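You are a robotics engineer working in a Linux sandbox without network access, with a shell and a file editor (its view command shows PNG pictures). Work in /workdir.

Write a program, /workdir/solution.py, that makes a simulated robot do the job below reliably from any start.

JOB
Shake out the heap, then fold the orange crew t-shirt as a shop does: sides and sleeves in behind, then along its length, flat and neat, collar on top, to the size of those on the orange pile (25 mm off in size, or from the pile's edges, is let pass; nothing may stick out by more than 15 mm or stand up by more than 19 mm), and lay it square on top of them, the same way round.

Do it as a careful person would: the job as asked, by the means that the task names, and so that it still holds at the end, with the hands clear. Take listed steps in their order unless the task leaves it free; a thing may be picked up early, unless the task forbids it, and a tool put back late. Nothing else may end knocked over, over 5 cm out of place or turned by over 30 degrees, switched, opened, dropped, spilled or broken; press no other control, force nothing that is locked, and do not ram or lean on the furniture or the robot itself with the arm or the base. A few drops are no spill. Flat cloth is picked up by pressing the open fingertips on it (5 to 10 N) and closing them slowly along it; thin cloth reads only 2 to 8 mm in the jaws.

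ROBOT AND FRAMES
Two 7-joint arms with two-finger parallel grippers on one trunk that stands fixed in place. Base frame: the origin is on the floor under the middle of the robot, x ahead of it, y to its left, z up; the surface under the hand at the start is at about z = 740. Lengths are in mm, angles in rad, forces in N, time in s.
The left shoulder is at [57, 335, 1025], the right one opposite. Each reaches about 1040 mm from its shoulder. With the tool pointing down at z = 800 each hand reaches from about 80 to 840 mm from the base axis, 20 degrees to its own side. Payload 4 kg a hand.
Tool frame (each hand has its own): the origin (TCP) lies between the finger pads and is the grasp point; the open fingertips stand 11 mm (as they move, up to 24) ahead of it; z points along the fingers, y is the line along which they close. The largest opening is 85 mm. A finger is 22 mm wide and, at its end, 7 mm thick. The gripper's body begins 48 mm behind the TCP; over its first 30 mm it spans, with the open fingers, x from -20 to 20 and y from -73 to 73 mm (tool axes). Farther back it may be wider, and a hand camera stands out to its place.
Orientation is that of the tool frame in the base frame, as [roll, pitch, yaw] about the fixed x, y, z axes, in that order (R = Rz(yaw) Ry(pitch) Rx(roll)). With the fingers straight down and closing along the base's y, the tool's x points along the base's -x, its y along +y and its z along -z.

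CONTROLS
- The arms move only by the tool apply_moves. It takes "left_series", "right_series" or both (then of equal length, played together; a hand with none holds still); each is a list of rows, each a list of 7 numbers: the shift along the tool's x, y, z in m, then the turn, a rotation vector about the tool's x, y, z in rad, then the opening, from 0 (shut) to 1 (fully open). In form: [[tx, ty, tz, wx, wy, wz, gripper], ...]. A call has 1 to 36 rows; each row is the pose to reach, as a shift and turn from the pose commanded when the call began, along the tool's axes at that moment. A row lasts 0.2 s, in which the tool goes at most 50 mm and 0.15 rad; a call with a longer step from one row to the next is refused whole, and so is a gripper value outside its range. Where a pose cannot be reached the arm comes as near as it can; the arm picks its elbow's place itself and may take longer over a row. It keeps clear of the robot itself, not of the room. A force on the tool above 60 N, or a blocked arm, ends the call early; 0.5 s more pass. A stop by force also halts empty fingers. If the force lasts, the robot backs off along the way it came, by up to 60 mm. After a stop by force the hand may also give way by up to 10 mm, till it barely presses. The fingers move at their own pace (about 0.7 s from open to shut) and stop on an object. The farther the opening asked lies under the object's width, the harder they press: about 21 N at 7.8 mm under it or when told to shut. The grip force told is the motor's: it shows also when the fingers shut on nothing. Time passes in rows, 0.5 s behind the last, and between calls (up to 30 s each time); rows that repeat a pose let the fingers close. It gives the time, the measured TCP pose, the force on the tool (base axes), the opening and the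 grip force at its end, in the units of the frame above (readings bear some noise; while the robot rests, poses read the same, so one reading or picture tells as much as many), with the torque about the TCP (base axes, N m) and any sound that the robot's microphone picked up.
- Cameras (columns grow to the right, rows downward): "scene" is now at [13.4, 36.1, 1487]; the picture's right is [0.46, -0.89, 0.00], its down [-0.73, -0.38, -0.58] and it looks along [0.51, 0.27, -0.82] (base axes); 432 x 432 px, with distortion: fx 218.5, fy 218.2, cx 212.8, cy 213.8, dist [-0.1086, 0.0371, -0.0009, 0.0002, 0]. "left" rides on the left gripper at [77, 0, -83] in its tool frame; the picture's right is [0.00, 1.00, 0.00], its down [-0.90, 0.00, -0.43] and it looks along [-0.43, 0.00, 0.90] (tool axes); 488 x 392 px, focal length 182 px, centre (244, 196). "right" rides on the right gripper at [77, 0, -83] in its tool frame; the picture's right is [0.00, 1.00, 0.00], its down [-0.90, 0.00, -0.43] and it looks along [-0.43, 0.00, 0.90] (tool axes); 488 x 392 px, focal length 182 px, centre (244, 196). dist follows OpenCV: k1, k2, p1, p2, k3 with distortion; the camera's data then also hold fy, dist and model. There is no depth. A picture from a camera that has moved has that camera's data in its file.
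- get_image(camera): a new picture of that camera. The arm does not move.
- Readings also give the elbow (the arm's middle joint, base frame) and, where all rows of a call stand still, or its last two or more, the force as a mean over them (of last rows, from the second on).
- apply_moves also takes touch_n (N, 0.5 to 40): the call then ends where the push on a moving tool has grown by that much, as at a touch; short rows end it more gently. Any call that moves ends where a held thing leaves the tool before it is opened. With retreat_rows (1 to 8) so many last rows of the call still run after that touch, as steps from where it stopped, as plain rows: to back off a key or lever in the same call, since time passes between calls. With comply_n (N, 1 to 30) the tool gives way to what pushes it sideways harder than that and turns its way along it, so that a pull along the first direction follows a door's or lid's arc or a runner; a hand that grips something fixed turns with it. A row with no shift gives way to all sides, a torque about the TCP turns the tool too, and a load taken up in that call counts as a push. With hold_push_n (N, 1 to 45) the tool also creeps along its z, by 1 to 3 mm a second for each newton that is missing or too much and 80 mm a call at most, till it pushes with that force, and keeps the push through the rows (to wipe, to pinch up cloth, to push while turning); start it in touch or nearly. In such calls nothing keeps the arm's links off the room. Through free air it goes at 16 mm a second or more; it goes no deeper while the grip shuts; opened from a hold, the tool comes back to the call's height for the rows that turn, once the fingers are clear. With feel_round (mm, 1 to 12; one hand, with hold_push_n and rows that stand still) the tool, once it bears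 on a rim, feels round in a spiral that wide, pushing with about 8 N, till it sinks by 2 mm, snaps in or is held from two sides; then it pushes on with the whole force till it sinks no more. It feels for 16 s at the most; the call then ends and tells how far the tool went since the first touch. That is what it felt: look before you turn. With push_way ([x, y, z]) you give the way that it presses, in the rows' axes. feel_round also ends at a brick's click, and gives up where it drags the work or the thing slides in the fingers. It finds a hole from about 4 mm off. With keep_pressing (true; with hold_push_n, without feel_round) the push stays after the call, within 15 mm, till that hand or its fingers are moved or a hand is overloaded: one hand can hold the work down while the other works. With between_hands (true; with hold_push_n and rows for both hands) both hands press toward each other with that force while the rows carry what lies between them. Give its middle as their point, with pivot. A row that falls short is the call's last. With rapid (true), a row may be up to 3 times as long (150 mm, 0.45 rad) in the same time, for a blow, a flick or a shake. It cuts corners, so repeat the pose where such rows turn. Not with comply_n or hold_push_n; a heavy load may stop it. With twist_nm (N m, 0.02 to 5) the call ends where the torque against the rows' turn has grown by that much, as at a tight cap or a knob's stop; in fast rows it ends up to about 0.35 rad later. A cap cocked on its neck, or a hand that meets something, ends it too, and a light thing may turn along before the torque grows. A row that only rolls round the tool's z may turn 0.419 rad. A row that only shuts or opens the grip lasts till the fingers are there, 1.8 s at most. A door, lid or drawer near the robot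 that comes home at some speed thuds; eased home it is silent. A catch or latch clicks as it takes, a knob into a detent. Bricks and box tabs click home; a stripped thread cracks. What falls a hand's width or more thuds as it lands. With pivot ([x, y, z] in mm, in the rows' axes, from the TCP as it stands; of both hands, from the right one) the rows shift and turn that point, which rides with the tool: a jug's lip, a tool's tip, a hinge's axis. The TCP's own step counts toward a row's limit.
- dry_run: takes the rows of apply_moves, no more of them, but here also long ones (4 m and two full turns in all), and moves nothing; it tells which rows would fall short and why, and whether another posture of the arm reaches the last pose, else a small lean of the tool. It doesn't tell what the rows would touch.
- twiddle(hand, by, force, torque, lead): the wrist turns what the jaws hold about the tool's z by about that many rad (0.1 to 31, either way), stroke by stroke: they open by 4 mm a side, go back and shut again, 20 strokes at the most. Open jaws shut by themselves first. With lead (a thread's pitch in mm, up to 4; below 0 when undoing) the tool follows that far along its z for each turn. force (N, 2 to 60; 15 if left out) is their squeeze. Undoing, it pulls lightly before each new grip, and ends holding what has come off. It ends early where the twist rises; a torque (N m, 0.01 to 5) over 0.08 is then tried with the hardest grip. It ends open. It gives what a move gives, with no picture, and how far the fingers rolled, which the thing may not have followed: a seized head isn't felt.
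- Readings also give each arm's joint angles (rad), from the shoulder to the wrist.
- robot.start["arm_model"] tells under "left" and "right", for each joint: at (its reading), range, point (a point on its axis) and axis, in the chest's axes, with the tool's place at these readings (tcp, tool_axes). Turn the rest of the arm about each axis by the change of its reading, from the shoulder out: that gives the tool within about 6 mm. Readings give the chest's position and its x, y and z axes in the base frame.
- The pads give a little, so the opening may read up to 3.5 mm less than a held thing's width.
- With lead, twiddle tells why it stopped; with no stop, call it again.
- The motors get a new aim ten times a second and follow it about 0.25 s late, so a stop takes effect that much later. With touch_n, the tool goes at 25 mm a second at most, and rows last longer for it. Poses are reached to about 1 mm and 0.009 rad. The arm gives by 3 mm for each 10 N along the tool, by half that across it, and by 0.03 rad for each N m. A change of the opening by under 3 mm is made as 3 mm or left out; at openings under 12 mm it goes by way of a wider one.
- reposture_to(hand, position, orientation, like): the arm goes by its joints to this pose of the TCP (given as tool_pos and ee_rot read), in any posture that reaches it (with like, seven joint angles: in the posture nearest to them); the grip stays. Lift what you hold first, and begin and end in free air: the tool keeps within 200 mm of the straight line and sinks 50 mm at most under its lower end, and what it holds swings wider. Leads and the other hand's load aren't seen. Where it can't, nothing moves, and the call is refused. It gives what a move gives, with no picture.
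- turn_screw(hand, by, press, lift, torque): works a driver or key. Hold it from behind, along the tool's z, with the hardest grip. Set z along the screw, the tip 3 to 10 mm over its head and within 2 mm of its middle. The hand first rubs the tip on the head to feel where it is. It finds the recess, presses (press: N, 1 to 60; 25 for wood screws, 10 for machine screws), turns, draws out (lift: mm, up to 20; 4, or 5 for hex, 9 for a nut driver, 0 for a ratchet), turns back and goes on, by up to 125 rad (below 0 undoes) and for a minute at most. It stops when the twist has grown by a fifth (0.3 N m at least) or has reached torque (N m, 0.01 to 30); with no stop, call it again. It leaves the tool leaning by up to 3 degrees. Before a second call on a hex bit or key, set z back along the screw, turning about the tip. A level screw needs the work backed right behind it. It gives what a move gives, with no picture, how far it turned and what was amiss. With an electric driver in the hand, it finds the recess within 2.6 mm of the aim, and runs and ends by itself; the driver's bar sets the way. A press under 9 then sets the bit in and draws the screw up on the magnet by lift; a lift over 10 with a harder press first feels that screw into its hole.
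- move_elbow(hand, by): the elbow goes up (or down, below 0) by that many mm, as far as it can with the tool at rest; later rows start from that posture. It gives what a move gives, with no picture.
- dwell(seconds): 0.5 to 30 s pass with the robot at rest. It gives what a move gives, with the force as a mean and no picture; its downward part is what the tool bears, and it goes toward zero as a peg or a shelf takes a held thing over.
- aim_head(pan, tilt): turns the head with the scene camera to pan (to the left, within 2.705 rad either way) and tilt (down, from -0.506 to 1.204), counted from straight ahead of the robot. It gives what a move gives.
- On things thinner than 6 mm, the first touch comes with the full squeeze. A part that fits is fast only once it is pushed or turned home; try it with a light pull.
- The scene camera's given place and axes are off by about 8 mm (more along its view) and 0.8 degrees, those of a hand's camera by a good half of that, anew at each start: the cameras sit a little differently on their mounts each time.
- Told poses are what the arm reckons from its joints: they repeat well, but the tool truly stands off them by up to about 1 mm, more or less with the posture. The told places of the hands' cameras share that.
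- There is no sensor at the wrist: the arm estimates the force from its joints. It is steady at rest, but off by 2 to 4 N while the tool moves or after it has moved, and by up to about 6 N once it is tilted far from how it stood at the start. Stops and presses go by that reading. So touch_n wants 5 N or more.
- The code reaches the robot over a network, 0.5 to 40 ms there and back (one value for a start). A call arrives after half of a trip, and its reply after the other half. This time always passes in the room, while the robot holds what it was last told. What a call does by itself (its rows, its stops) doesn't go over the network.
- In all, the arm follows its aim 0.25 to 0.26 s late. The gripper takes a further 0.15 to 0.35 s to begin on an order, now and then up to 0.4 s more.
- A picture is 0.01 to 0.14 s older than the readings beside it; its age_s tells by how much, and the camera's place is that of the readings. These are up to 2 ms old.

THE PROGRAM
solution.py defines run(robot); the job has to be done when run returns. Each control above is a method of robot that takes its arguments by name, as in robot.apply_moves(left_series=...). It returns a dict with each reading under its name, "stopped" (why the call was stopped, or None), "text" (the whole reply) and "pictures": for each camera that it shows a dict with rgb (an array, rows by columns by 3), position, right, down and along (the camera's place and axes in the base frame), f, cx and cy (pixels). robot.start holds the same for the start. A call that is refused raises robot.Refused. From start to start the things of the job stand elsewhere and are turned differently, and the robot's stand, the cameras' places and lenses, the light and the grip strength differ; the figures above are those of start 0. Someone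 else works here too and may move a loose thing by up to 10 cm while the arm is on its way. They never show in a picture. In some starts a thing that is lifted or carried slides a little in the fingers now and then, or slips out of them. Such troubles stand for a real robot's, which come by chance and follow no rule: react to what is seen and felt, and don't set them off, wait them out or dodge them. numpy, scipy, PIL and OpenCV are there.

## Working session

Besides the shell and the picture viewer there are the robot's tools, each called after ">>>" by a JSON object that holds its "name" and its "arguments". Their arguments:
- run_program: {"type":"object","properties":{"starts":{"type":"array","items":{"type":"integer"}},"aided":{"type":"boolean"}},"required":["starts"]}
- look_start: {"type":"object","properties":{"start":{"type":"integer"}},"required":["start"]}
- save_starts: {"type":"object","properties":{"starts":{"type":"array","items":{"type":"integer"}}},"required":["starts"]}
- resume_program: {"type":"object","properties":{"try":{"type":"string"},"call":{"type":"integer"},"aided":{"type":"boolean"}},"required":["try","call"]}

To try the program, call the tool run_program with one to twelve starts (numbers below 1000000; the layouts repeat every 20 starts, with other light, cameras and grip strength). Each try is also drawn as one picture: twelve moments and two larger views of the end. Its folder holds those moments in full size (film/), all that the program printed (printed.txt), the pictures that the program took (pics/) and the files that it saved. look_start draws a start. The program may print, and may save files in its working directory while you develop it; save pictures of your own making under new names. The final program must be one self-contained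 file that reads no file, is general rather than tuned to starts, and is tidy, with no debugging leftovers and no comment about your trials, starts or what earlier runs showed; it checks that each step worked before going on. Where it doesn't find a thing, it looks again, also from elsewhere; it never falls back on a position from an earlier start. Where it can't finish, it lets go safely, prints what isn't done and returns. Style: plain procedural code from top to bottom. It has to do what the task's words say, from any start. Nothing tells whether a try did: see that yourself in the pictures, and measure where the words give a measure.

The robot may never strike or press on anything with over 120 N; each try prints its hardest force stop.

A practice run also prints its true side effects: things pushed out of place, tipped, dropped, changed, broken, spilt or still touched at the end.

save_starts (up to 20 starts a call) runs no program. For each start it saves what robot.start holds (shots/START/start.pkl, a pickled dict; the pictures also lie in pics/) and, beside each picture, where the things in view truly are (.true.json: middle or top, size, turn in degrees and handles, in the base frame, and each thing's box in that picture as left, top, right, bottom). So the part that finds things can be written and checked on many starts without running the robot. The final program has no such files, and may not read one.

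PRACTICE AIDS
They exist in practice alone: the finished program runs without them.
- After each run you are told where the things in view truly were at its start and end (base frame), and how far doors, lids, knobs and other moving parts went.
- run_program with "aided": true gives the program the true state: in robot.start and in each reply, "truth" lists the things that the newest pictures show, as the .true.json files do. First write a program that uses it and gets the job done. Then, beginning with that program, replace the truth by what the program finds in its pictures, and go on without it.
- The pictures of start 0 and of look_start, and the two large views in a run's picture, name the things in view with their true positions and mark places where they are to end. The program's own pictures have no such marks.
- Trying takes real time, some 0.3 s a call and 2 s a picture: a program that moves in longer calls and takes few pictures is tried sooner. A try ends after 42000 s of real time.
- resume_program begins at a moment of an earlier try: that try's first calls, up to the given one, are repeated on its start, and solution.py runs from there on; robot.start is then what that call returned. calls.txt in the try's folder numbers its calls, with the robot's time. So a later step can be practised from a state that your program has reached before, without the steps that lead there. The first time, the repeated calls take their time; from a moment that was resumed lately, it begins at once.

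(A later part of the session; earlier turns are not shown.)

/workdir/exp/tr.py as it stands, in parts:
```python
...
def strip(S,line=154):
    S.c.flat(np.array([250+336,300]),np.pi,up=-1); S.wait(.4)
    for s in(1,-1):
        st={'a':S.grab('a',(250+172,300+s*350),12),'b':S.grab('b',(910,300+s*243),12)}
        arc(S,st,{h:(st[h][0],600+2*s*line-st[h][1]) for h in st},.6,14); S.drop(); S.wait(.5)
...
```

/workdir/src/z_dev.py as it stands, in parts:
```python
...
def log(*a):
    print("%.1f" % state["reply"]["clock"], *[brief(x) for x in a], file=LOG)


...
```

View /workdir/view/s1.png

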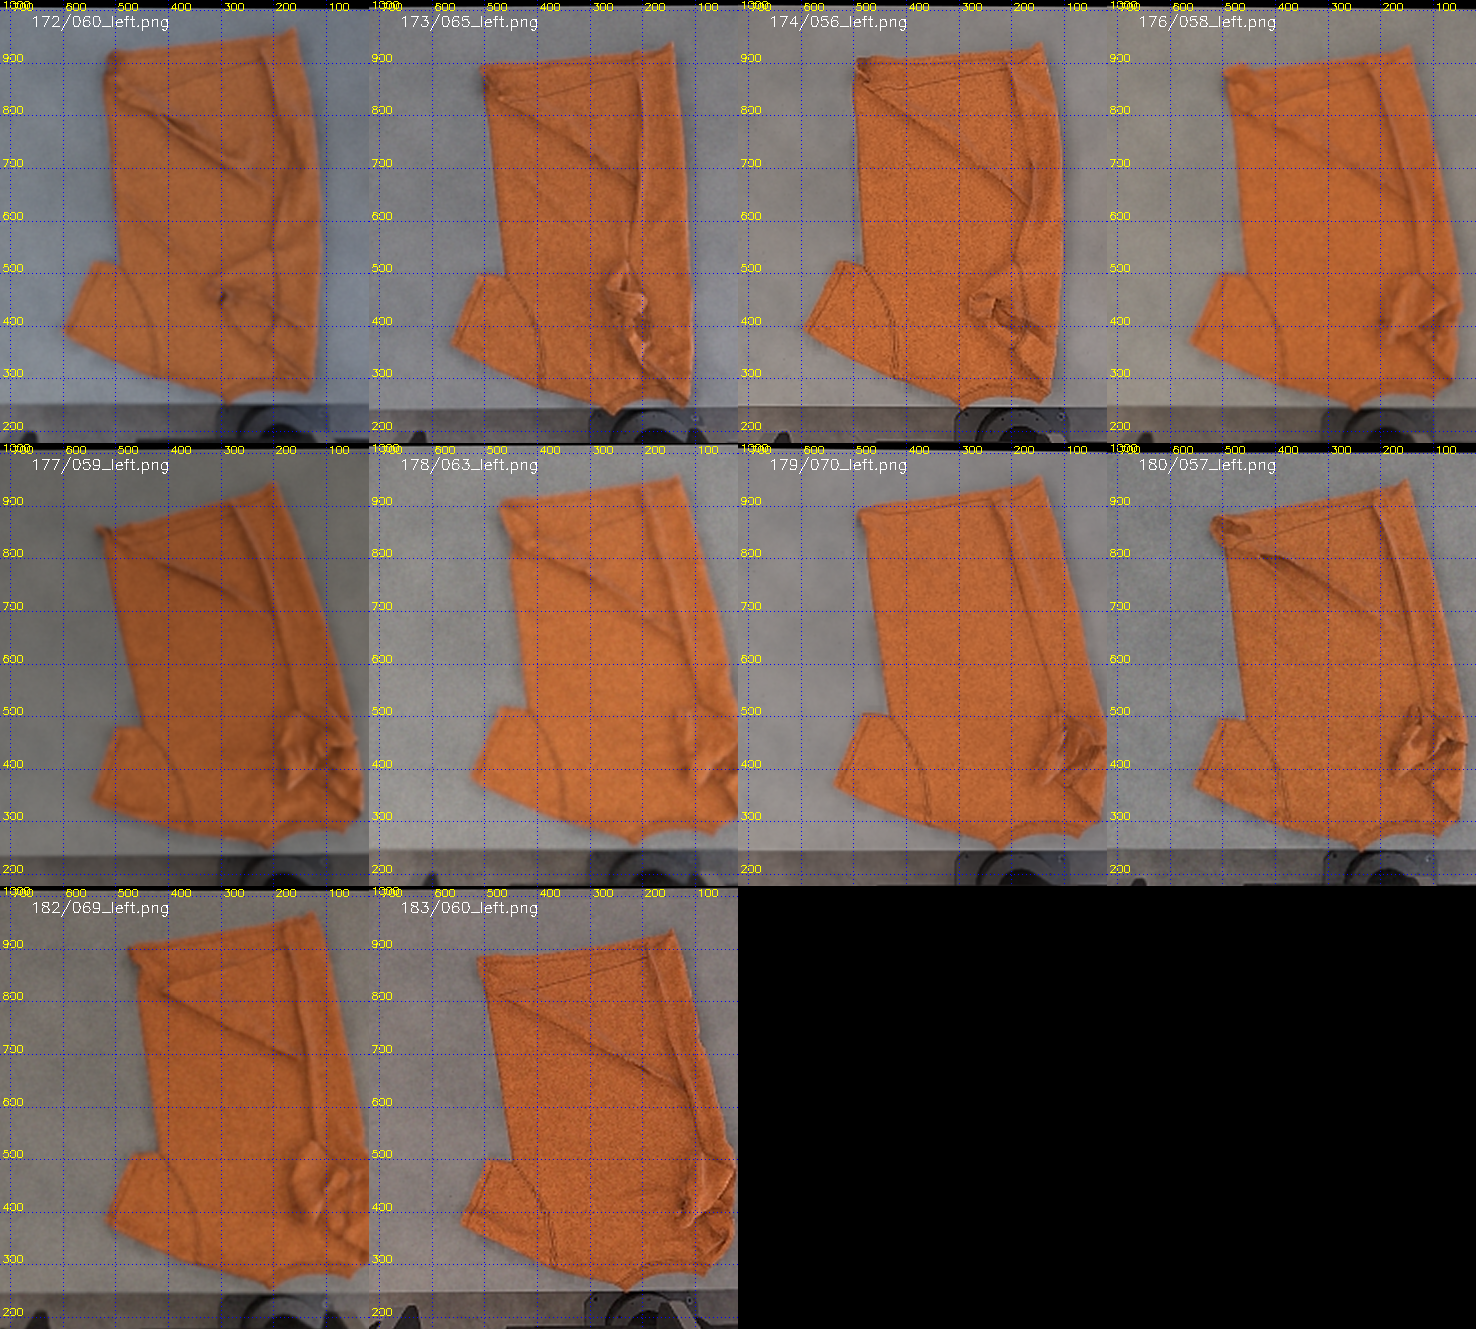

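View /workdir/view/s2.png

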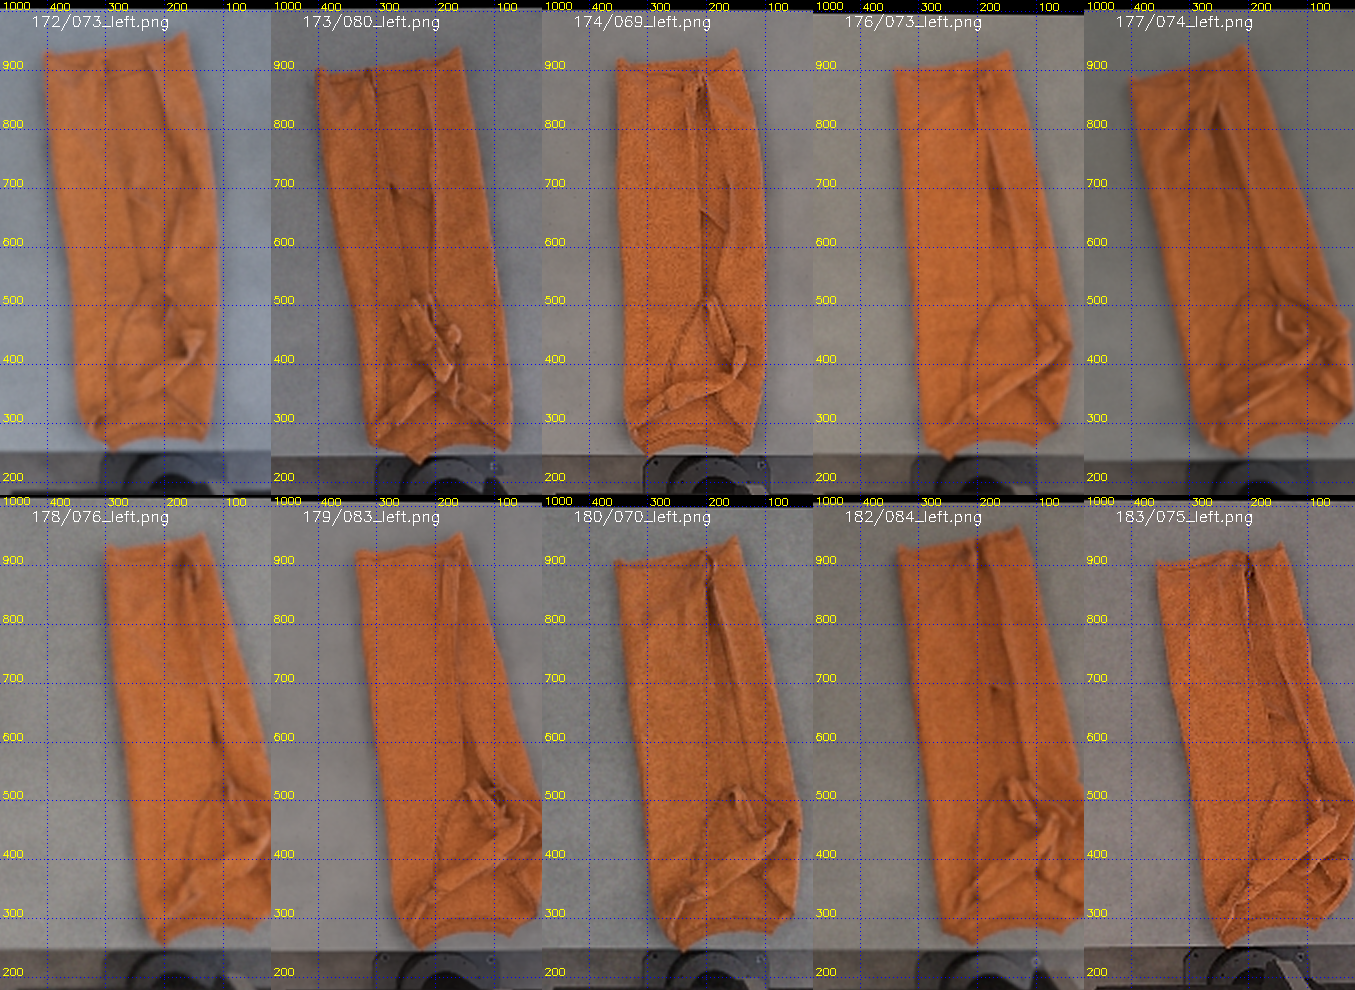

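View /workdir/view/s3.png

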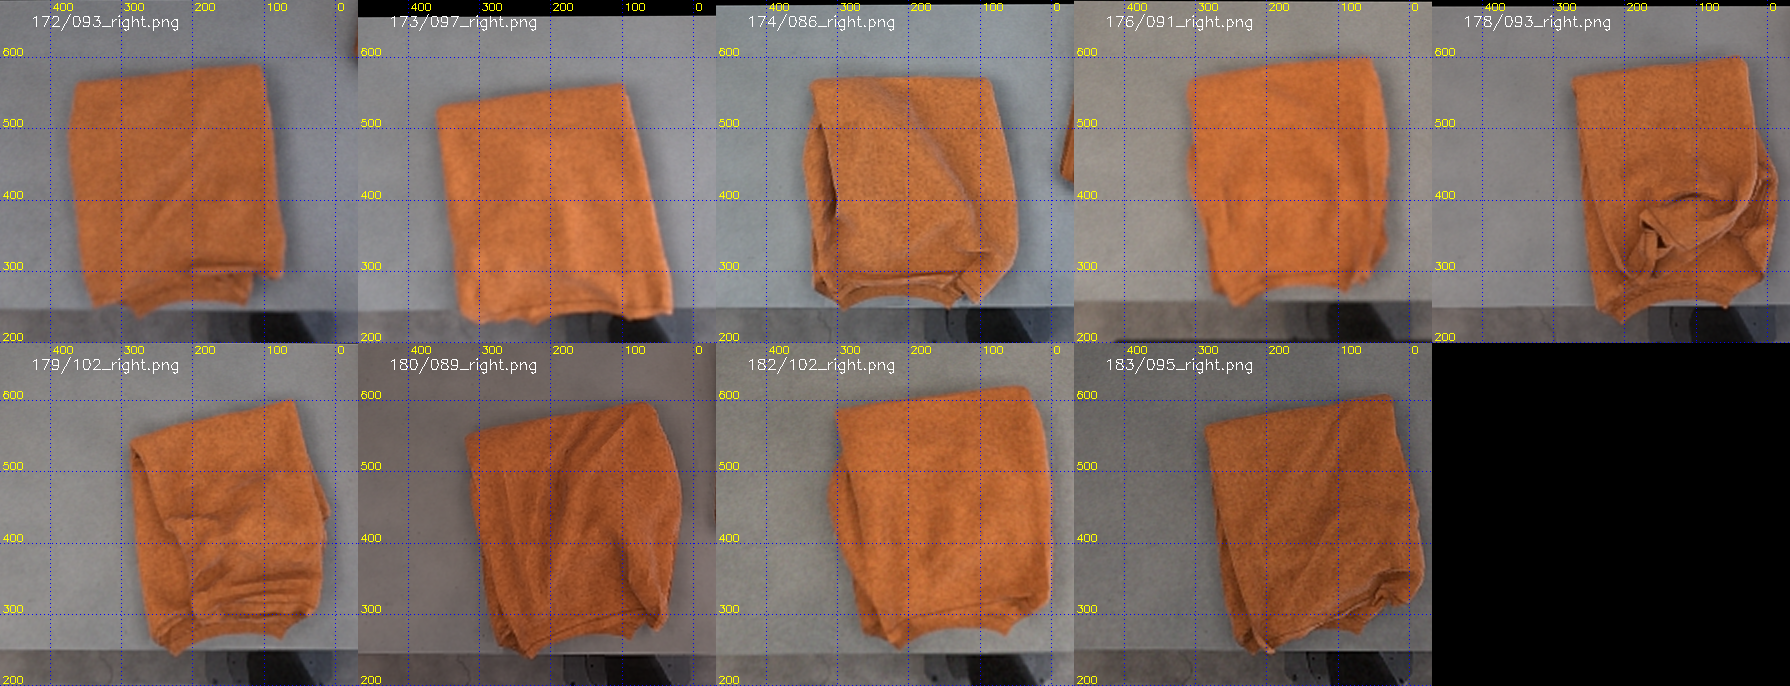

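```bash
cd /workdir; for d in runs/015_*; do echo "== $d $(grep -o "top_z=[0-9]*" $d/log.txt | tail -n 12 | uniq | tr '\n' ' ')"; awk '/ flap /{f=1} / sleeve /{f=0} f' $d/log.txt | grep -E "press_and_shut<pinch (2|4) |swing" | sed -E 's/q\[.*\]//' | awk '{printf "%s %s %s %s %s %s; ", $1,$7,$8,$9,$10,$11} END{print ""}'; done; echo; grep -v " pic " runs/015_start177/log.txt | tail -6 | cut -c1-300; echo;  grep -v " pic " runs/015_start181/log.txt | awk '$1>15' | cut -c1-250
```

```text
== runs/015_start172 top_z=815 top_z= top_z=815 top_z= top_z=815 top_z= top_z=815 top_z= 
62.0 [436,470,771] F[-1, 1, 1] w2.8; 63.3 [435,470,796] F[0, 0, -1] w2.0; 66.4 [760,231,1012] F[0, 0, 0] w2.0; 69.5 [908,120,806] F[-1, 1, 1] w2.0; 
== runs/015_start173 top_z= top_z=816 top_z= top_z=816 top_z= 
61.1 [435,437,770] F[0, 2, 0] w1.8; 62.4 [435,438,796] F[0, 0, 1] w1.8; 66.2 [441,432,770] F[-2, 2, 1] w30.4; 67.7 [441,432,770] F[-1, 2, 1] w2.4; 69.0 [441,432,795] F[-1, 0, -2] w2.4; 72.4 [891,106,807] F[-4, 3, -2] w2.4; 
== runs/015_start174 top_z=819 top_z= top_z=819 top_z= top_z=819 top_z= top_z=819 top_z= 
58.7 [452,450,771] F[0, 0, 0] w2.4; 60.2 [452,449,796] F[1, 0, -2] w2.4; 63.6 [891,93,807] F[0, -1, -1] w2.1; 
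== runs/015_start175 top_z=884 top_z=1575 top_z=1154 top_z=1582 top_z=1457 top_z=1196 

== runs/015_start176 top_z= top_z=816 top_z= top_z=816 top_z= top_z=816 top_z= 
61.9 [425,414,770] F[-2, -1, 2] w2.8; 63.2 [425,414,795] F[-2, 0, -2] w2.8; 66.6 [904,96,806] F[-3, -1, -2] w2.8; 
== runs/015_start177 top_z=826 top_z=832 top_z=795 top_z=792 top_z=783 top_z=785 top_z=791 top_z=787 
61.3 [429,409,772] F[2, 1, 2] w2.3; 62.6 [429,409,797] F[-1, -1, -1] w2.3; 66.0 [922,136,806] F[-3, 0, 0] w2.3; 
== runs/015_start178 top_z=818 top_z= top_z=818 top_z= top_z=818 top_z= top_z=818 top_z= 
61.1 [458,396,772] F[1, 0, 1] w0.0; 62.6 [459,396,796] F[-1, -1, 0] w0.0; 64.0 [465,390,772] F[0, -1, 0] w30.8; 65.5 [465,391,771] F[0, 0, 0] w0.0; 67.0 [465,390,796] F[-1, -1, 0] w0.0; 68.3 [471,386,771] F[-1, -1, 0] w36.8; 69.7 [471,386,770] F[0, 0, 1] w2.8; 71.0 [471,385,795] F[-1, -1, -1] w2.8; 74.4 [912,87,810] F[-5, 0, -1] w2.8; 
== runs/015_start179 top_z=814 top_z= top_z=814 top_z= top_z=814 top_z= top_z=814 top_z= 
63.1 [456,402,770] F[1, 2, 2] w4.8; 64.6 [455,402,794] F[0, 2, 2] w4.8; 68.5 [455,402,771] F[0, 0, 1] w24.8; 69.4 [455,402,771] F[0, 0, 1] w5.6; 70.7 [455,402,795] F[0, 2, 0] w5.6; 74.4 [455,402,771] F[-2, 0, 1] w24.8; 75.3 [455,402,771] F[-1, 0, 2] w5.2; 76.7 [455,402,796] F[0, 2, 0] w5.2; 80.1 [911,102,805] F[-1, 1, -2] w4.8; 
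== runs/015_start180 top_z=815 top_z= top_z=815 top_z= top_z=815 top_z= top_z=815 top_z= 
57.1 [425,412,772] F[0, 1, 1] w2.0; 58.5 [425,412,797] F[1, 1, 0] w2.0; 61.9 [912,110,806] F[-2, 1, -1] w2.0; 
== runs/015_start181 top_z=884 top_z=1579 top_z=1150 top_z=1561 top_z=1451 top_z=1118 top_z=816 

== runs/015_start182 top_z= top_z=818 top_z= top_z=818 top_z= 
65.9 [457,387,772] F[-1, 0, 1] w2.8; 67.2 [457,388,797] F[0, -1, 0] w0.0; 68.6 [464,382,772] F[-1, -1, 0] w30.8; 70.0 [464,383,771] F[0, 0, 0] w0.0; 71.3 [464,383,796] F[0, 0, -1] w0.0; 72.7 [470,378,772] F[0, 0, 1] w37.1; 74.1 [470,378,771] F[0, 0, 1] w2.4; 75.5 [470,378,796] F[0, -1, 0] w2.1; 78.9 [911,95,810] F[-4, -2, 1] w2.1; 
== runs/015_start183 top_z= top_z=816 top_z= top_z=816 top_z= 
63.2 [436,412,770] F[-2, 0, 2] w2.0; 64.5 [436,412,795] F[-1, 1, -2] w2.0; 67.9 [925,113,808] F[-2, 0, -2] w2.0; 

95.9   . look<fold_and_lay 7 | l [309,380,1294] F[1, 1, 0] w85.3 lag1 q[-0.8, -0.3, -0.2, 1.4, -0.3, 1.7, 0.5] | r [372,38,1193] F[-1, 2, -1] w85.3 lag1 q[0.6, 0.1, -0.4, 1.4, 0.2, 1.3, -0.3]  t5873
95.9 strip [[-106,-121,-133,-145,-151,-163,-147],[110,116,117,118,120,123,124]] -7.46 673
95.9 pinch {left=[873,372] right=[922,228]} 76 0
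99.8   . press_and_shut<pinch 9 | l [868,374,829] F[2, -1, 0] w77.2 lag68 q[-0.2, 1.3, -0.4, 0.5, 0.3, 1.1, -0.0] | r [900,217,839] F[-2, 2, -4] w75.1 lag80 q[0.6, 1.6, -0.5, 0.0, 0.4, 0.5, 0.0]  t5884
100.9   . press_and_shut<pinch 3 | l [868,374,795] F[0, 0, 0] w77.2 lag34 q[-0.2, 1.3, -0.4, 0.5, 0.3, 1.0, -0.0] | r [900,216,829] F[1, 1, -2] w75.1 lag70 q[0.5, 1.6, -0.5, 0.1, 0.4, 0.4, 0.0]  t5887
100.9 SETBACK a hand could not get to its place

15.8   . press_and_shut<pinch 4 | r [403,130,789] F[2, -1, 1] w7.2 lag1 q[1.1, 0.9, 0.3, 1.4, -0.3, 0.9, 0.3]  t382
18.1   . take_lowest_point<lay_from_far_ends 8 | l [520,640,1080] F[-3, 1, 0] w85.3 lag1 q[-0.8, 0.5, -0.3, 1.1, 0.2, 1.4, -0.1] | r [450,253,1547] F[2, 0, 1] w6.7 lag3 q[1.2, 0.2, 0.4, 1.0, -0.4, 0.4, 0.2]  t592
22.4   . shake<take_lowest_point 6 | r [450,254,1545] F[2, -1, -1] w6.7 lag1 q[1.2, 0.2, 0.4, 1.0, -0.4, 0.4, 0.2]  t895
22.4 hang right 561
26.0   . take_lowest_point<lay_from_far_ends 14 | l [476,212,1033] F[-2, 3, -2] w85.3 lag1 q[-0.4, 0.1, -0.7, 1.9, 0.1, 0.7, -0.1] | r [834,85,1126] F[1, 2, 0] w6.7 lag1 q[0.5, 0.8, -0.0, 1.1, -0.6, 0.0, 0.6]  t1187
26.0 trail 338 597
28.1   . take_lowest_point<lay_from_far_ends 6 | l [476,212,1032] F[0, -1, -1] w85.3 lag1 q[0.3, 0.3, 0.0, 1.5, -0.0, 1.3, -1.5]  t1378
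28.1 pinch {left=[599,317]} 50 0
30.2   . press_and_shut<pinch 8 | l [599,317,763] F[-1, 2, 3] w49.9 lag1 q[0.2, 0.9, 0.3, 1.5, -0.3, 0.8, -2.3]  t1562
31.7   . press_and_shut<pinch 2 | l [600,316,767] F[-1, 1, 5] w6.4 lag3 q[0.2, 0.9, 0.3, 1.5, -0.3, 0.8, -2.3]  t1694
33.2   . press_and_shut<pinch 4 | l [599,316,789] F[-2, 2, -3] w4.9 lag1 q[0.2, 0.8, 0.3, 1.5, -0.3, 0.8, -2.3]  t1826
36.2   . take_lowest_point<lay_from_far_ends 8 | l [593,165,1065] F[-2, 2, -3] w4.9 lag0 q[0.2, 0.4, -0.3, 1.3, 0.3, 1.1, -1.0] | r [586,-156,1094] F[2, 0, 1] w6.7 lag1 q[0.7, 0.3, 0.6, 1.4, -0.3, 1.1, 0.2]  t2122
40.3   . take_lowest_point<lay_from_far_ends 8 | l [591,99,1544] F[0, 1, -3] w4.9 lag1 q[-1.0, 0.1, -1.6, 1.1, 0.3, 0.6, -0.2] | r [480,-259,1079] F[1, 0, 1] w85.3 lag1 q[0.6, 0.3, 0.7, 1.4, -0.2, 1.5, 0.2]  t2432
45.8 repose left [0.33,-0.02,-0.07,1.13,-0.04,0.59,0.03] [590,100,1545]
48.6   . shake<take_lowest_point 6 | l [590,100,1545] F[-1, 2, -3] w4.9 lag1 q[0.3, -0.0, -0.1, 1.1, -0.0, 0.6, 0.0]  t2877
48.6 hang left 740
51.7   . take_lowest_point<lay_from_far_ends 12 | l [578,520,1306] F[0, -1, 0] w4.9 lag1 q[-0.0, 0.1, 0.4, 1.1, -0.1, 1.2, 0.1] | r [477,187,1032] F[1, 0, 1] w85.3 lag0 q[1.1, 0.6, 0.4, 1.2, -0.3, 1.0, 0.2]  t3066
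51.7 trail 302 743
51.7 pinch {right=[582,223]} 50 0
53.9   . press_and_shut<pinch 6 | r [582,220,767] F[2, -1, 8] w50.5 lag3 q[0.7, 1.3, 0.1, 0.6, -0.3, 1.1, 1.0]  t3203
55.7   . press_and_shut<pinch 2 | r [583,219,771] F[1, 0, 7] w6.7 lag5 q[0.7, 1.3, 0.1, 0.6, -0.3, 1.1, 1.0]  t3327
57.1   . press_and_shut<pinch 4 | r [582,218,790] F[2, 0, 1] w6.7 lag1 q[0.7, 1.2, 0.1, 0.6, -0.3, 1.2, 1.0]  t3426
60.6   . raise_between<lay_from_far_ends 11 | l [522,652,1441] F[1, 2, -1] w4.9 lag2 q[-0.0, -0.1, 0.6, 1.2, 0.1, 0.8, -1.0] | r [522,1.90,1439] F[2, 2, 1] w6.1 lag1 q[1.2, -0.0, 0.5, 1.2, 0.0, 0.8, -0.6]  t3692
62.5   . raise_between<lay_from_far_ends 4 | l [522,686,1440] F[0, -1, -2] w4.9 lag1 q[-0.0, -0.0, 0.6, 1.2, 0.0, 0.7, -0.9] | r [522,-31,1438] F[0, 3, 0] w6.1 lag2 q[1.1, -0.1, 0.5, 1.2, 0.1, 0.8, -0.6]  t3831
62.5 span 650 720 719
65.7   . raise_between<lay_from_far_ends 9 | l [522,685,1439] F[0, 1, -1] w4.9 lag1 q[-0.0, -0.0, 0.6, 1.3, 0.0, 0.7, -0.9] | r [522,-32,1442] F[0, 2, 1] w6.1 lag2 q[1.2, -0.1, 0.6, 1.2, 0.1, 0.8, -0.6]  t4088
65.7 depth 318
68.1   . lay_down<lay_from_far_ends 9 | l [368,819,1116] F[-2, 1, -2] w4.9 lag2 q[-0.6, 0.5, 0.8, 1.1, -0.4, 1.4, -0.1] | r [230,116,1117] F[2, 0, -1] w5.2 lag2 q[1.4, 0.4, 0.3, 1.1, -0.1, 1.6, -1.3]  t4263
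68.1 lay
70.9   . lay_down<lay_from_far_ends 11 | l [762,568,791] F[0, 2, -2] w4.9 lag3 q[-0.2, 1.3, 0.6, 0.5, -0.5, 1.3, -0.4] | r [313,6.40,827] F[1, 2, 2] w5.2 lag3 q[1.1, 0.6, 0.3, 1.9, -0.3, 0.7, -1.4]  t4479
71.6   . spread_out<lay_down 1 | l [763,567,772] F[-1, 0, -1] w4.9 lag3 q[-0.2, 1.3, 0.6, 0.6, -0.5, 1.3, -0.4]  t4535
73.9   . spread_out<lay_down 4 | l [761,567,867] F[-2, 1, -2] w51.9 lag3 q[-0.2, 1.2, 0.6, 0.4, -0.5, 1.5, -0.5]  t4719
77.2   . look<shake_out 6 | l [307,382,1291] F[-2, 3, -2] w85.3 lag3 q[0.4, -0.4, 0.3, 1.4, 0.2, 1.7, -0.0]  t4975
77.2 head [-0.08,-0.17,0.67,-0.04,-0.16,0.32] 183 0.83
77.2 FIT {score=406 origin=[527,-87] angle=-0.03 ink=0.00 face=None area=165 neck=0.71 sh=[0.62,0.12] sl=[0.03,0.00] side=[0.63,0.00] hem=[0.19,0.00]}
```

View /workdir/runs/015_start181/film.png

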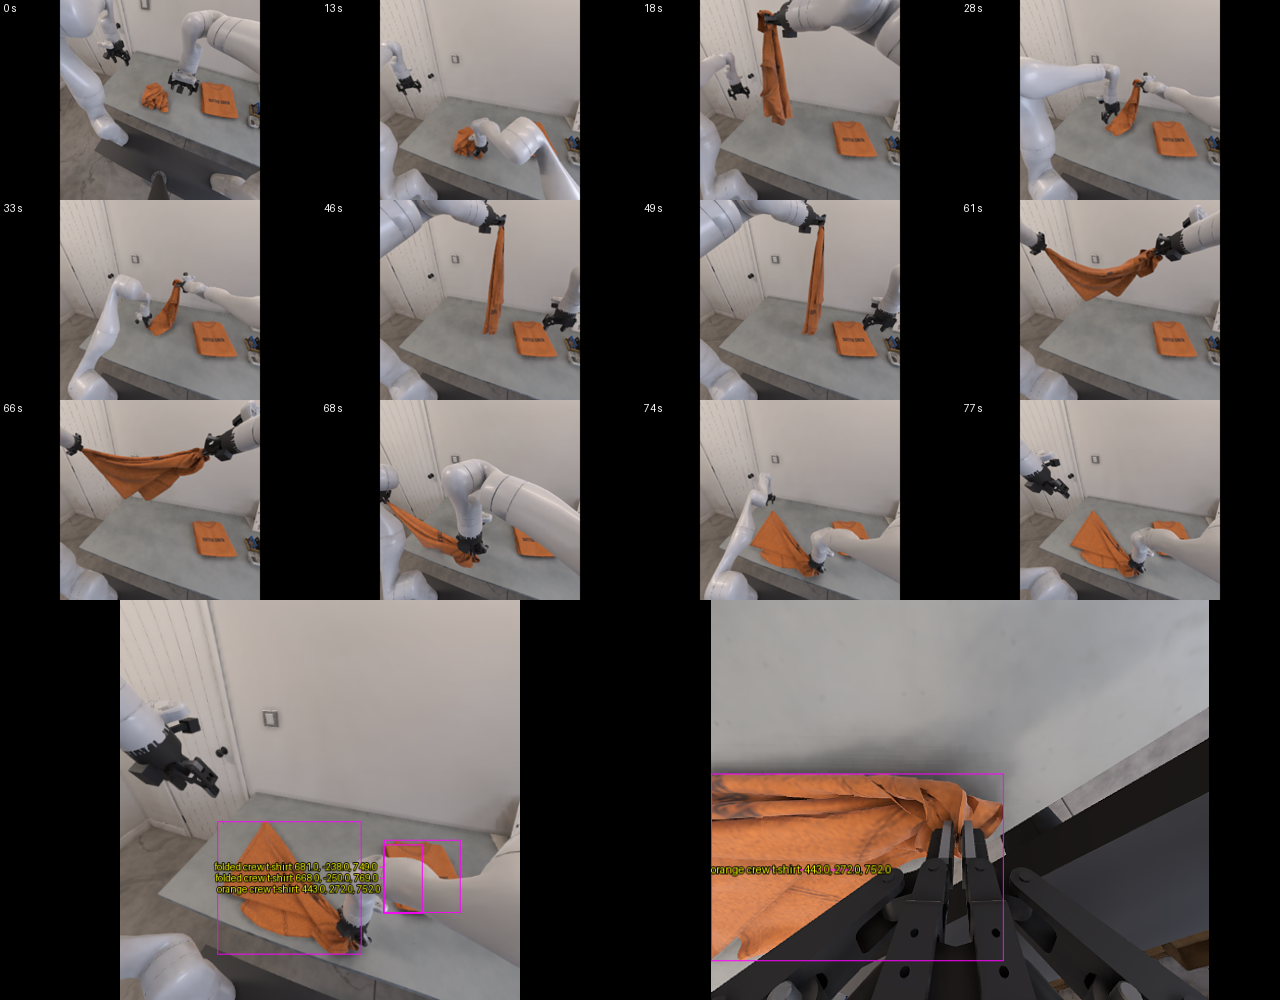

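```bash
cd /workdir; python3 - <<'EOF'
import glob,re
for d in sorted(glob.glob('runs/01[2-5]_*')):
    T=open(d+'/log.txt').read()
    L=T.split('\n')
    p=[l for l in L if ' pinch {' in l]
    w=[re.search(r' w([\d.]+)',l).group(1) for l in L if 'press_and_shut<pinch 4' in l][:2]
    f=[re.search(r'F\[(.*?)\]',l).group(1).split(',')[-1] for l in L if re.search(r'press_and_shut<pinch \d+ ',l)][:2]
    g=lambda k:[l.split(k)[1].strip() for l in L if k in l][:1]
    sc=re.findall(r'score=(\d+)',T)[1:2]
    print(d[-3:],p[0].split('pinch')[1][:22],f,w,g(' hang '),g(' trail '),g(' span '),g(' depth '),sc,g(' crease '))
EOF
```

```text
136  {right=[387,127]} 50 [' 2', ' 1'] [] ['right 609'] ['341 649'] ['589 720 720'] ['482'] ['1066'] ['[-0.85,208] -0.79 [-233,580]']
137  {right=[387,133]} 50 [' 0'] [] [] [] [] [] [] []
138  {right=[385,136]} 50 [' 0'] [] [] [] [] [] [] []
139  {right=[393,133]} 50 [' 0', ' 0'] [] ['right 605'] ['323 633'] ['573 720 719'] ['426'] ['1174'] ['[-0.92,236] 9 [-223,567]']
140  {right=[388,132]} 50 [' 3'] [] [] [] [] [] [] []
141  {right=[397,138]} 50 [' 0'] [] [] [] [] [] [] []
142  {right=[393,127]} 50 [' -2', ' -1'] [] ['right 609'] ['329 641'] ['581 720 719'] ['430'] ['1220'] ['[-0.90,225] 3.48 [-230,578]']
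143  {right=[390,133]} 50 [' 2'] [] [] [] [] [] [] []
144  {right=[393,128]} 50 [' 2'] [] [] [] [] [] [] []
145  {right=[526,328]} 50 [' 0'] [] [] [] [] [] [] []
146  {right=[520,331]} 50 [' -1', ' -2'] ['56.4'] ['right 740'] ['344 788'] ['650 720 720'] ['446'] ['1031'] ['[-0.86,246] 33 [-274,549]']
147  {right=[532,337]} 50 [' 1', ' -1'] [] ['right 740'] ['354 795'] ['650 720 720'] ['442'] ['1300'] ['[-0.98,256] 15 [-303,548]']
148  {right=[393,133]} 50 [' -1', ' 6'] ['7.6', '4.0'] ['right 693'] ['279 697'] ['637 720 720'] ['486'] ['1114'] ['[-0.85,237] 28 [-282,564]']
149  {right=[526,334]} 50 [' -2', ' 2'] ['3.9', '4.7'] ['right 740'] ['337 784'] ['650 720 719'] ['438'] ['1355'] ['[-1.00,257] 10 [-289,564]']
150  {right=[525,327]} 50 [' -1', ' 3'] ['4.4', '4.0'] ['right 740'] ['315 769'] ['650 720 720'] ['422'] [] []
151  {right=[527,333]} 50 [' 1', ' 6'] ['4.0', '4.8'] ['right 740'] ['336 783'] ['650 720 720'] ['434'] ['1359'] ['[-0.98,240] -2.44 [-294,549]']
152  {right=[523,328]} 50 [' 0', ' 5'] ['5.2', '6.4'] ['right 740'] ['315 769'] ['650 720 720'] ['438'] ['1321'] ['[-0.96,235] -2.78 [-280,547]']
153  {right=[514,342]} 50 [' -2', ' 2'] ['4.8', '3.9'] ['right 740'] ['348 791'] ['650 720 720'] ['466'] ['1230'] ['[-0.86,233] 20 [-285,555]']
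154  {right=[518,333]} 50 [' 0', ' 3'] ['6.1', '4.8'] ['right 740'] ['342 787'] ['650 720 720'] ['446'] ['1285'] ['[-0.92,261] 33 [-280,539]']
155  {right=[392,141]} 50 [' 2', ' 8'] ['5.5', '3.2'] ['right 685'] ['325 719'] ['650 720 718'] ['446'] ['1265'] ['[-0.89,224] 4.08 [-252,582]']
156  {right=[391,132]} 50 [' 2', ' 4'] ['6.1', '4.8'] ['right 589'] ['374 650'] ['590 720 719'] ['406'] ['1188'] ['[-0.91,233] 10 [-250,578]']
157  {right=[391,129]} 50 [' 0', ' 4'] ['5.9', '4.5'] ['right 625'] ['331 660'] ['600 720 719'] ['450'] ['1194'] ['[-0.90,219] -3.27 [-249,575]']
158  {right=[388,126]} 50 [' 0', ' 2'] ['5.2', '3.5'] ['right 621'] ['322 649'] ['589 720 719'] ['454'] ['1207'] ['[-0.89,221] 2.16 [-247,579]']
159  {right=[394,136]} 50 [' 1', ' 5'] ['6.3', '3.8'] ['right 657'] ['347 704'] ['644 720 719'] ['414'] ['1182'] ['[-1.00,268] 21 [-246,589]']
160  {right=[390,133]} 50 [' 2', ' 5'] ['6.1', '4.0'] ['right 637'] ['317 663'] ['603 720 719'] ['458'] ['1192'] ['[-0.90,226] 4.79 [-247,573]']
161  {right=[390,124]} 50 [' -1', ' 2'] ['6.0', '4.5'] ['right 609'] ['327 640'] ['580 720 719'] ['458'] ['1254'] ['[-0.85,220] 9 [-228,580]']
162  {right=[390,139]} 50 [' 1', ' 6'] ['6.5', '4.0'] ['right 713'] ['301 733'] ['650 720 719'] ['474'] ['1268'] ['[-0.85,236] 26 [-253,584]']
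163  {right=[393,136]} 50 [' 0', ' 5'] ['6.4', '4.8'] ['right 649'] ['345 694'] ['634 720 719'] ['422'] ['1296'] ['[-0.97,262] 22 [-239,587]']
164  {right=[386,132]} 50 [' 0', ' 8'] ['5.3', '5.3'] ['right 713'] ['281 720'] ['650 720 720'] ['426'] ['1108'] ['[-0.94,258] 26 [-247,574]']
165  {right=[516,339]} 50 [' 0', ' 3'] ['5.3', '3.6'] ['right 740'] ['371 806'] ['650 720 720'] ['450'] ['1134'] ['[-0.76,221] 32 [-266,555]']
166  {right=[525,330]} 50 [' 0', ' 5'] ['4.5', '4.5'] ['right 740'] ['331 780'] ['650 720 719'] ['462'] ['1198'] ['[-0.87,238] 22 [-273,574]']
167  {right=[514,336]} 50 [' 0', ' 2'] ['6.4', '4.4'] ['right 740'] ['333 781'] ['650 720 721'] ['446'] ['1353'] ['[-0.92,249] 21 [-282,542]']
168  {right=[388,120]} 50 [' 2', ' 4'] ['4.8', '4.5'] ['right 649'] ['328 683'] ['623 720 719'] ['438'] ['1365'] ['[-1.02,262] 11 [-240,567]']
169  {right=[515,330]} 50 [' 0', ' 6'] ['6.0', '4.3'] ['right 740'] ['339 785'] ['650 720 718'] ['430'] ['1334'] ['[-0.88,240] 22 [-270,540]']
170  {right=[529,327]} 50 [' 2', ' 5'] ['3.8', '4.5'] ['right 740'] ['343 788'] ['650 720 719'] ['426'] ['1181'] ['[-1.03,323] 68 [-302,544]']
171  {right=[517,331]} 50 [' -2', ' 3'] ['6.1', '4.6'] ['right 740'] ['347 790'] ['650 720 719'] ['462'] ['1290'] ['[-0.90,238] 16 [-270,545]']
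172  {right=[529,336]} 50  [' 0', ' 2'] ['4.4', '4.8'] ['right 740'] ['345 789'] ['650 720 720'] ['462'] ['1288'] ['[-1.03,288] 34 [-295,571]']
173  {right=[520,328]} 50  [' -2', ' 5'] ['5.2', '5.2'] ['right 740'] ['331 780'] ['650 720 719'] ['442'] ['1362'] ['[-0.92,234] 7.55 [-273,550]']
174  {right=[521,333]} 50  [' -3', ' 3'] ['4.9', '5.9'] ['right 740'] ['324 775'] ['650 720 720'] ['426'] ['1333'] ['[-1.08,284] 17 [-290,548]']
175  {right=[404,129]} 50  [' 0', ' 5'] ['6.5', '4.7'] ['right 569'] ['324 596'] ['650 720 718'] ['394'] [] []
176  {right=[390,136]} 50  [' -1', ' 6'] ['5.3', '4.8'] ['right 637'] ['359 690'] ['630 720 719'] ['422'] ['1188'] ['[-0.99,266] 22 [-250,570]']
177  {right=[385,129]} 50  [' 0', ' 3'] ['4.7', '3.6'] ['right 649'] ['335 687'] ['627 720 720'] ['478'] ['1122'] ['[-0.82,223] 21 [-242,600]']
178  {right=[391,129]} 50  [' -1', ' 2'] ['6.0', '4.4'] ['right 597'] ['323 625'] ['565 720 719'] ['434'] ['1171'] ['[-0.96,251] 14 [-240,574]']
179  {right=[389,129]} 50  [' 1', ' 6'] ['6.4', '4.8'] ['right 609'] ['341 649'] ['589 720 718'] ['430'] ['1227'] ['[-0.94,229] -3.85 [-243,576]']
180  {right=[393,133]} 50  [' 0', ' 4'] ['6.2', '3.5'] ['right 629'] ['349 676'] ['616 720 718'] ['426'] ['1224'] ['[-0.96,253] 16 [-250,580]']
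181  {right=[403,129]} 50  [' -1', ' 5'] ['7.2', '4.9'] ['right 561'] ['338 597'] ['650 720 719'] ['318'] ['406'] []
182  {right=[391,123]} 50  [' 0', ' 4'] ['5.2', '4.5'] ['right 625'] ['348 671'] ['611 720 719'] ['434'] ['1249'] ['[-0.90,212] -10 [-236,576]']
183  {right=[398,136]} 50  [' 0', ' 4'] ['7.4', '3.9'] ['right 625'] ['323 654'] ['594 720 696'] ['434'] ['1147'] ['[-0.92,250] 23 [-238,582]']
```

```bash
cd /workdir; D=$(for s in 160 161 162 163 164 168 166 167; do echo runs/014_start$s; done); python3 tools/stage.py s1 4 "look<fold" left 0 180 1020 -20 680 1.9 746 $D;  for s in 178 179 173 172 183; do echo == $s; grep -v " pic " runs/015_start$s/log.txt | awk '/ strip /{n++} n==1' | cut -c1-270 | sed -E 's/ q\[[^]]*\]//g'; done
```

```text
== 178
100.3 strip [[-102,-118,-134,-147,-162,-185,-161],[80,85,88,86,86,89,88]] -7.04 675
100.3 pinch {left=[913,270] right=[845,127]} 76 0
104.0   . press_and_shut<pinch 9 | l [908,270,763] F[-1, 0, 1] w75.2 lag3 | r [837,119,761] F[1, 3, 3] w77.6 lag3  t6274
106.6   . press_and_shut<pinch 2 | l [903,271,768] F[0, -1, 1] w2.4 lag3 | r [832,117,767] F[0, 2, 4] w4.0 lag3  t6439
108.7   . press_and_shut<pinch 4 | l [903,272,793] F[-1, 0, 0] w2.4 lag3 | r [833,116,790] F[-1, 2, -1] w4.0 lag3  t6578
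108.7 follow [-2.79,4.00,0.18] 79 92 92
112.4   . swing_over<fold_over 10 | l [344,188,803] F[1, -1, 1] w2.4 lag1 | r [439,45,803] F[0, 1, 1] w4.0 lag2  t6840
112.4 follow [-15,4.46,-0.35] 42 58 92
112.4 short {left=18 right=13} 0.00 [12,20,20,18,16,15,14,12,nan,nan]
114.6   . swing_over<fold_over 8 | l [309,184,803] F[0, -2, 1] w2.4 lag1 | r [415,42,802] F[0, 1, 0] w4.0 lag3  t6995
114.6 follow [-28,2.06,0.25] 31 47 92
114.6 short {left=6.91 right=4.42} 0.00 [6.31,7.45,7.53,7.12,7.46,6.29,3.81,4.84,nan,nan]
115.3   . fold_over<fold_length 1 | l [308,184,796] F[1, -2, 1] w2.4 lag1 | r [415,42,795] F[1, 1, 2] w4.0 lag3  t7050
117.3   . let_go<fold_over 4 | l [270,180,895] F[0, 0, 0] w23.6 lag1 | r [377,37,896] F[-1, 1, 0] w24.0 lag3  t7169
120.5   . picture_from_above<find_pile 11 | l [480,660,1150] F[0, 0, -1] w85.2 lag1 | r [453,-212,1137] F[-1, 2, 0] w85.2 lag2  t7199
120.5 pile {origin=[548,-211] angle=0.12 size=[355,274] top=779}
123.0   . picture_from_above<lift_onto_pile 4 | l [480,660,1150] F[0, 1, -1] w85.2 lag1 | r [334,126,1136] F[0, 2, 0] w85.2 lag1  t7205
== 179
109.9 strip [[-106,-124,-139,-143,-158,-175,-145],[85,92,95,98,99,104,108]] -14 674
109.9 pinch {left=[909,306] right=[931,180]} 76 0
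113.9   . press_and_shut<pinch 9 | l [904,312,762] F[2, 3, 2] w76.8 lag4 | r [919,172,760] F[-3, -3, 3] w76.0 lag2  t6746
116.4   . press_and_shut<pinch 2 | l [900,306,769] F[1, -1, 5] w4.0 lag4 | r [912,174,766] F[-3, 3, 4] w6.4 lag7  t6910
117.7   . press_and_shut<pinch 4 | l [898,306,787] F[1, -2, 0] w4.0 lag4 | r [910,172,783] F[-1, 3, 0] w6.0 lag6  t6994
117.7 follow [-1.62,3.01,0.15] 81 92 92
121.0   . swing_over<fold_over 10 | l [316,195,803] F[2, -25, 2] w4.4 lag9 | r [326,73,806] F[1, 26, -1] w6.0 lag14  t7219
121.9   . swing_over<fold_over 2 | l [317,196,803] F[3, -36, 1] w4.4 lag7 | r [329,66,805] F[-1, 37, -2] w7.2 lag8  t7291
121.9 follow [-9,0.20,0.13] 31 36 92
121.9 short {left=-16 right=-5.86} 0.00 [-28,-21,-18,-13,-10,-6.43,-4.94,-5.89,-6.68,-6.47]
124.9   . swing_over<fold_over 12 | l [342,203,802] F[-1, -35, 2] w4.0 lag6 | r [344,68,805] F[4, 38, -1] w8.0 lag9  t7572
124.9 follow [-9,0.14,0.10] 36 44 92
124.9 short {left=-9 right=-2.18} 0.00 [nan,-12,-10,-8,-7.09,-4.17,-3.84,-4.13,-1.52,nan]
125.6   . fold_over<fold_length 1 | l [342,203,796] F[-1, -34, 2] w4.0 lag5 | r [344,69,799] F[4, 37, 0] w8.0 lag1  t7657
127.3   . let_go<fold_over 4 | l [306,211,894] F[-2, 2, 1] w24.0 lag9 | r [306,45,893] F[2, -1, -1] w24.0 lag18  t7791
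128.3   . let_go<fold_over 2 | l [308,202,895] F[-1, 2, 0] w24.0 lag2 | r [306,63,898] F[1, -2, 0] w24.0 lag1  t7816
131.3   . picture_from_above<find_pile 11 | l [481,662,1146] F[0, 2, 1] w85.2 lag5 | r [499,-218,1135] F[1, 0, 0] w85.2 lag2  t7822
131.3 pile {origin=[592,-217] angle=0.08 size=[348,270] top=779}
133.4   . picture_from_above<lift_onto_pile 5 | l [481,662,1146] F[0, 2, 0] w85.2 lag4 | r [345,150,1137] F[3, -1, 1] w85.2 lag1  t7828
== 173
103.9 strip [[-112,-118,-121,-122,-127,-126,-120],[142,144,142,135,124,123,126]] -12 685
103.9 pinch {left=[879,373] right=[910,184]} 76 0
107.7   . press_and_shut<pinch 9 | l [875,376,760] F[-1, 0, 2] w78.0 lag2 | r [902,174,760] F[-3, 0, 3] w78.0 lag3  t6303
109.8   . press_and_shut<pinch 2 | l [871,376,767] F[-3, 3, 2] w8.0 lag3 | r [895,171,764] F[-4, -1, 4] w4.9 lag3  t6420
112.0   . press_and_shut<pinch 4 | l [871,377,790] F[-3, 2, -2] w2.4 lag2 | r [895,169,790] F[-3, 1, 0] w4.9 lag5  t6560
112.0 follow [-1.91,2.36,-0.08] 75 89 89
116.1   . swing_over<fold_over 10 | l [289,297,802] F[1, 1, -1] w2.4 lag1 | r [301,84,801] F[2, 1, 1] w4.9 lag4  t6838
116.1 follow [-10,0.55,-0.03] 28 42 89
116.1 short {left=18 right=18} 0.00 [18,18,18,17,18,18,19,18,18,18]
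118.4   . swing_over<fold_over 8 | l [256,294,802] F[-1, 0, -1] w2.4 lag2 | r [267,80,802] F[2, 2, 0] w4.9 lag4  t6987
118.4 follow [-17,9,0.35] 16 33 89
118.4 short {left=2.32 right=2.45} 0.00 [2.21,3.17,1.93,1.58,1.31,2.43,2.81,2.79,2.75,2.05]
119.2   . fold_over<fold_length 1 | l [255,293,794] F[0, 0, 3] w2.4 lag2 | r [267,80,794] F[1, 1, 1] w4.9 lag3  t7041
123.4   . let_go<fold_over 4 | l [217,289,894] F[-2, 0, 0] w24.5 lag2 | r [229,75,894] F[1, 1, -1] w23.4 lag3  t7272
126.2   . picture_from_above<find_pile 11 | l [480,661,1150] F[0, 0, -2] w85.0 lag1 | r [577,-324,1137] F[-1, 0, 0] w85.0 lag2  t7286
126.2 pile {origin=[671,-321] angle=0.12 size=[350,271] top=779}
128.5   . picture_from_above<lift_onto_pile 6 | l [480,661,1150] F[0, 1, -1] w85.0 lag1 | r [318,148,1134] F[-1, 1, 1] w85.0 lag2  t7292
== 172
96.9 strip [[-127,-140,-141,-140,-133,-119,-103],[117,121,121,115,113,120,121]] -14 670
96.9 pinch {left=[911,373] right=[933,192]} 76 0
102.3   . press_and_shut<pinch 9 | l [902,375,795] F[0, 1, 0] w76.4 lag34 | r [920,183,807] F[0, 3, -2] w76.4 lag47  t5402
103.5   . press_and_shut<pinch 2 | l [904,373,762] F[0, 0, 2] w76.4 lag1 | r [920,182,795] F[0, 4, -1] w76.4 lag35  t5424
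104.6   . press_and_shut<pinch 2 | l [904,375,767] F[1, 2, 3] w45.6 lag4 | r [917,182,772] F[0, 3, -2] w45.2 lag12  t5487
106.4   . press_and_shut<pinch 2 | l [904,373,767] F[1, 1, 4] w2.4 lag4 | r [917,180,764] F[0, 2, 1] w2.4 lag3  t5606
108.5   . press_and_shut<pinch 4 | l [903,375,791] F[0, 0, 1] w2.4 lag3 | r [917,182,785] F[-1, 2, -2] w2.4 lag1  t5749
108.5 follow [-3.58,2.32,0.17] 75 86 86
113.1   . swing_over<fold_over 10 | l [324,316,800] F[2, 0, 0] w2.4 lag4 | r [336,117,803] F[0, -1, 0] w2.4 lag2  t6041
113.1 follow [-3.72,1.34,-0.09] 31 39 86
113.1 short {left=28 right=19} 0.00 [28,29,27,26,25,23,20,19,20,21]
115.3   . swing_over<fold_over 8 | l [271,311,800] F[2, 1, 0] w2.4 lag4 | r [299,113,803] F[1, 0, -2] w2.4 lag1  t6173
115.3 follow [-11,-1.70,0.06] 20 35 86
115.3 short {left=4.79 right=4.56} 0.00 [7.67,6.11,4.00,2.86,2.50,2.81,4.30,3.89,3.56,6.08]
116.1   . fold_over<fold_length 1 | l [272,311,793] F[2, 0, 0] w2.4 lag4 | r [299,113,795] F[1, 0, -1] w2.4 lag2  t6214
118.2   . let_go<fold_over 4 | l [233,307,893] F[1, 0, -1] w24.4 lag4 | r [261,108,896] F[0, 1, -2] w24.4 lag2  t6313
121.6   . picture_from_above<find_pile 11 | l [481,660,1147] F[0, 0, -1] w85.2 lag3 | r [643,-200,1136] F[0, 1, -1] w85.2 lag1  t6320
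121.6 pile {origin=[736,-199] angle=-0.18 size=[347,270] top=779}
123.5   . picture_from_above<lift_onto_pile 5 | l [481,660,1148] F[0, 0, 0] w85.2 lag3 | r [342,148,1136] F[1, 1, -1] w85.2 lag2  t6326
== 183
102.9 strip [[-136,-142,-146,-158,-176,-167,-143],[95,99,101,97,98,102,102]] 8 683
102.9 pinch {left=[890,329] right=[915,161]} 76 0
107.3   . press_and_shut<pinch 9 | l [889,333,764] F[0, -2, 1] w76.4 lag5 | r [904,152,760] F[0, -1, 0] w76.4 lag2  t6200
109.0   . press_and_shut<pinch 2 | l [885,334,767] F[1, 1, 1] w2.3 lag5 | r [898,148,762] F[0, -1, 2] w24.2 lag3  t6285
110.4   . press_and_shut<pinch 4 | l [885,333,792] F[-1, -1, 0] w2.3 lag4 | r [897,148,784] F[1, -1, 0] w7.0 lag3  t6374
110.4 follow [-2.02,0.80,0.51] 76 90 90
114.1   . swing_over<fold_over 10 | l [328,229,801] F[-1, -1, -2] w2.3 lag4 | r [357,41,804] F[-2, 1, 1] w6.2 lag1  t6634
114.1 follow [-2.63,-0.80,0.23] 34 41 90
114.1 short {left=25 right=7.00} 0.00 [26,27,26,23,19,15,12,10,7.96,5.36]
116.3   . swing_over<fold_over 8 | l [280,222,800] F[-2, 1, -2] w2.3 lag4 | r [344,38,804] F[-1, 1, 1] w5.9 lag2  t6791
116.3 follow [-2.69,-0.38,0.12] 26 30 90
116.3 short {left=12 right=0.82} 0.00 [16,14,10,7.56,6.46,5.84,5.16,4.11,-1.13,0.53]
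118.5   . swing_over<fold_over 8 | l [259,218,801] F[-1, -2, -2] w2.3 lag5 | r [342,38,803] F[-1, 2, 0] w5.9 lag1  t6936
118.5 follow [-3.61,-0.23,0.09] 24 27 90
118.5 short {left=4.29 right=-2.58} 0.00 [5.74,5.00,3.77,3.03,1.58,0.22,-2.44,-4.03,-4.21,-0.32]
119.3   . fold_over<fold_length 1 | l [259,218,793] F[-3, -2, -3] w2.3 lag5 | r [342,39,796] F[-2, 3, 1] w5.9 lag1  t6983
121.0   . let_go<fold_over 4 | l [245,216,795] F[-3, -1, -1] w24.6 lag105 | r [305,32,801] F[0, 3, -1] w24.2 lag95  t7075
122.3   . let_go<fold_over 4 | l [217,208,895] F[-2, 1, -2] w24.6 lag1 | r [304,33,895] F[-1, 2, 0] w24.2 lag1  t7124
125.7   . picture_from_above<find_pile 11 | l [479,658,1152] F[1, 0, -1] w85.0 lag3 | r [518,-319,1135] F[-2, 1, -2] w85.0 lag2  t7131
125.7 pile {origin=[609,-317] angle=0.00 size=[354,275] top=779}
127.9   . picture_from_above<lift_onto_pile 5 | l [479,658,1152] F[0, 1, 0] w85.0 lag3 | r [357,150,1136] F[-2, 2, 0] w85.0 lag1  t7137
```

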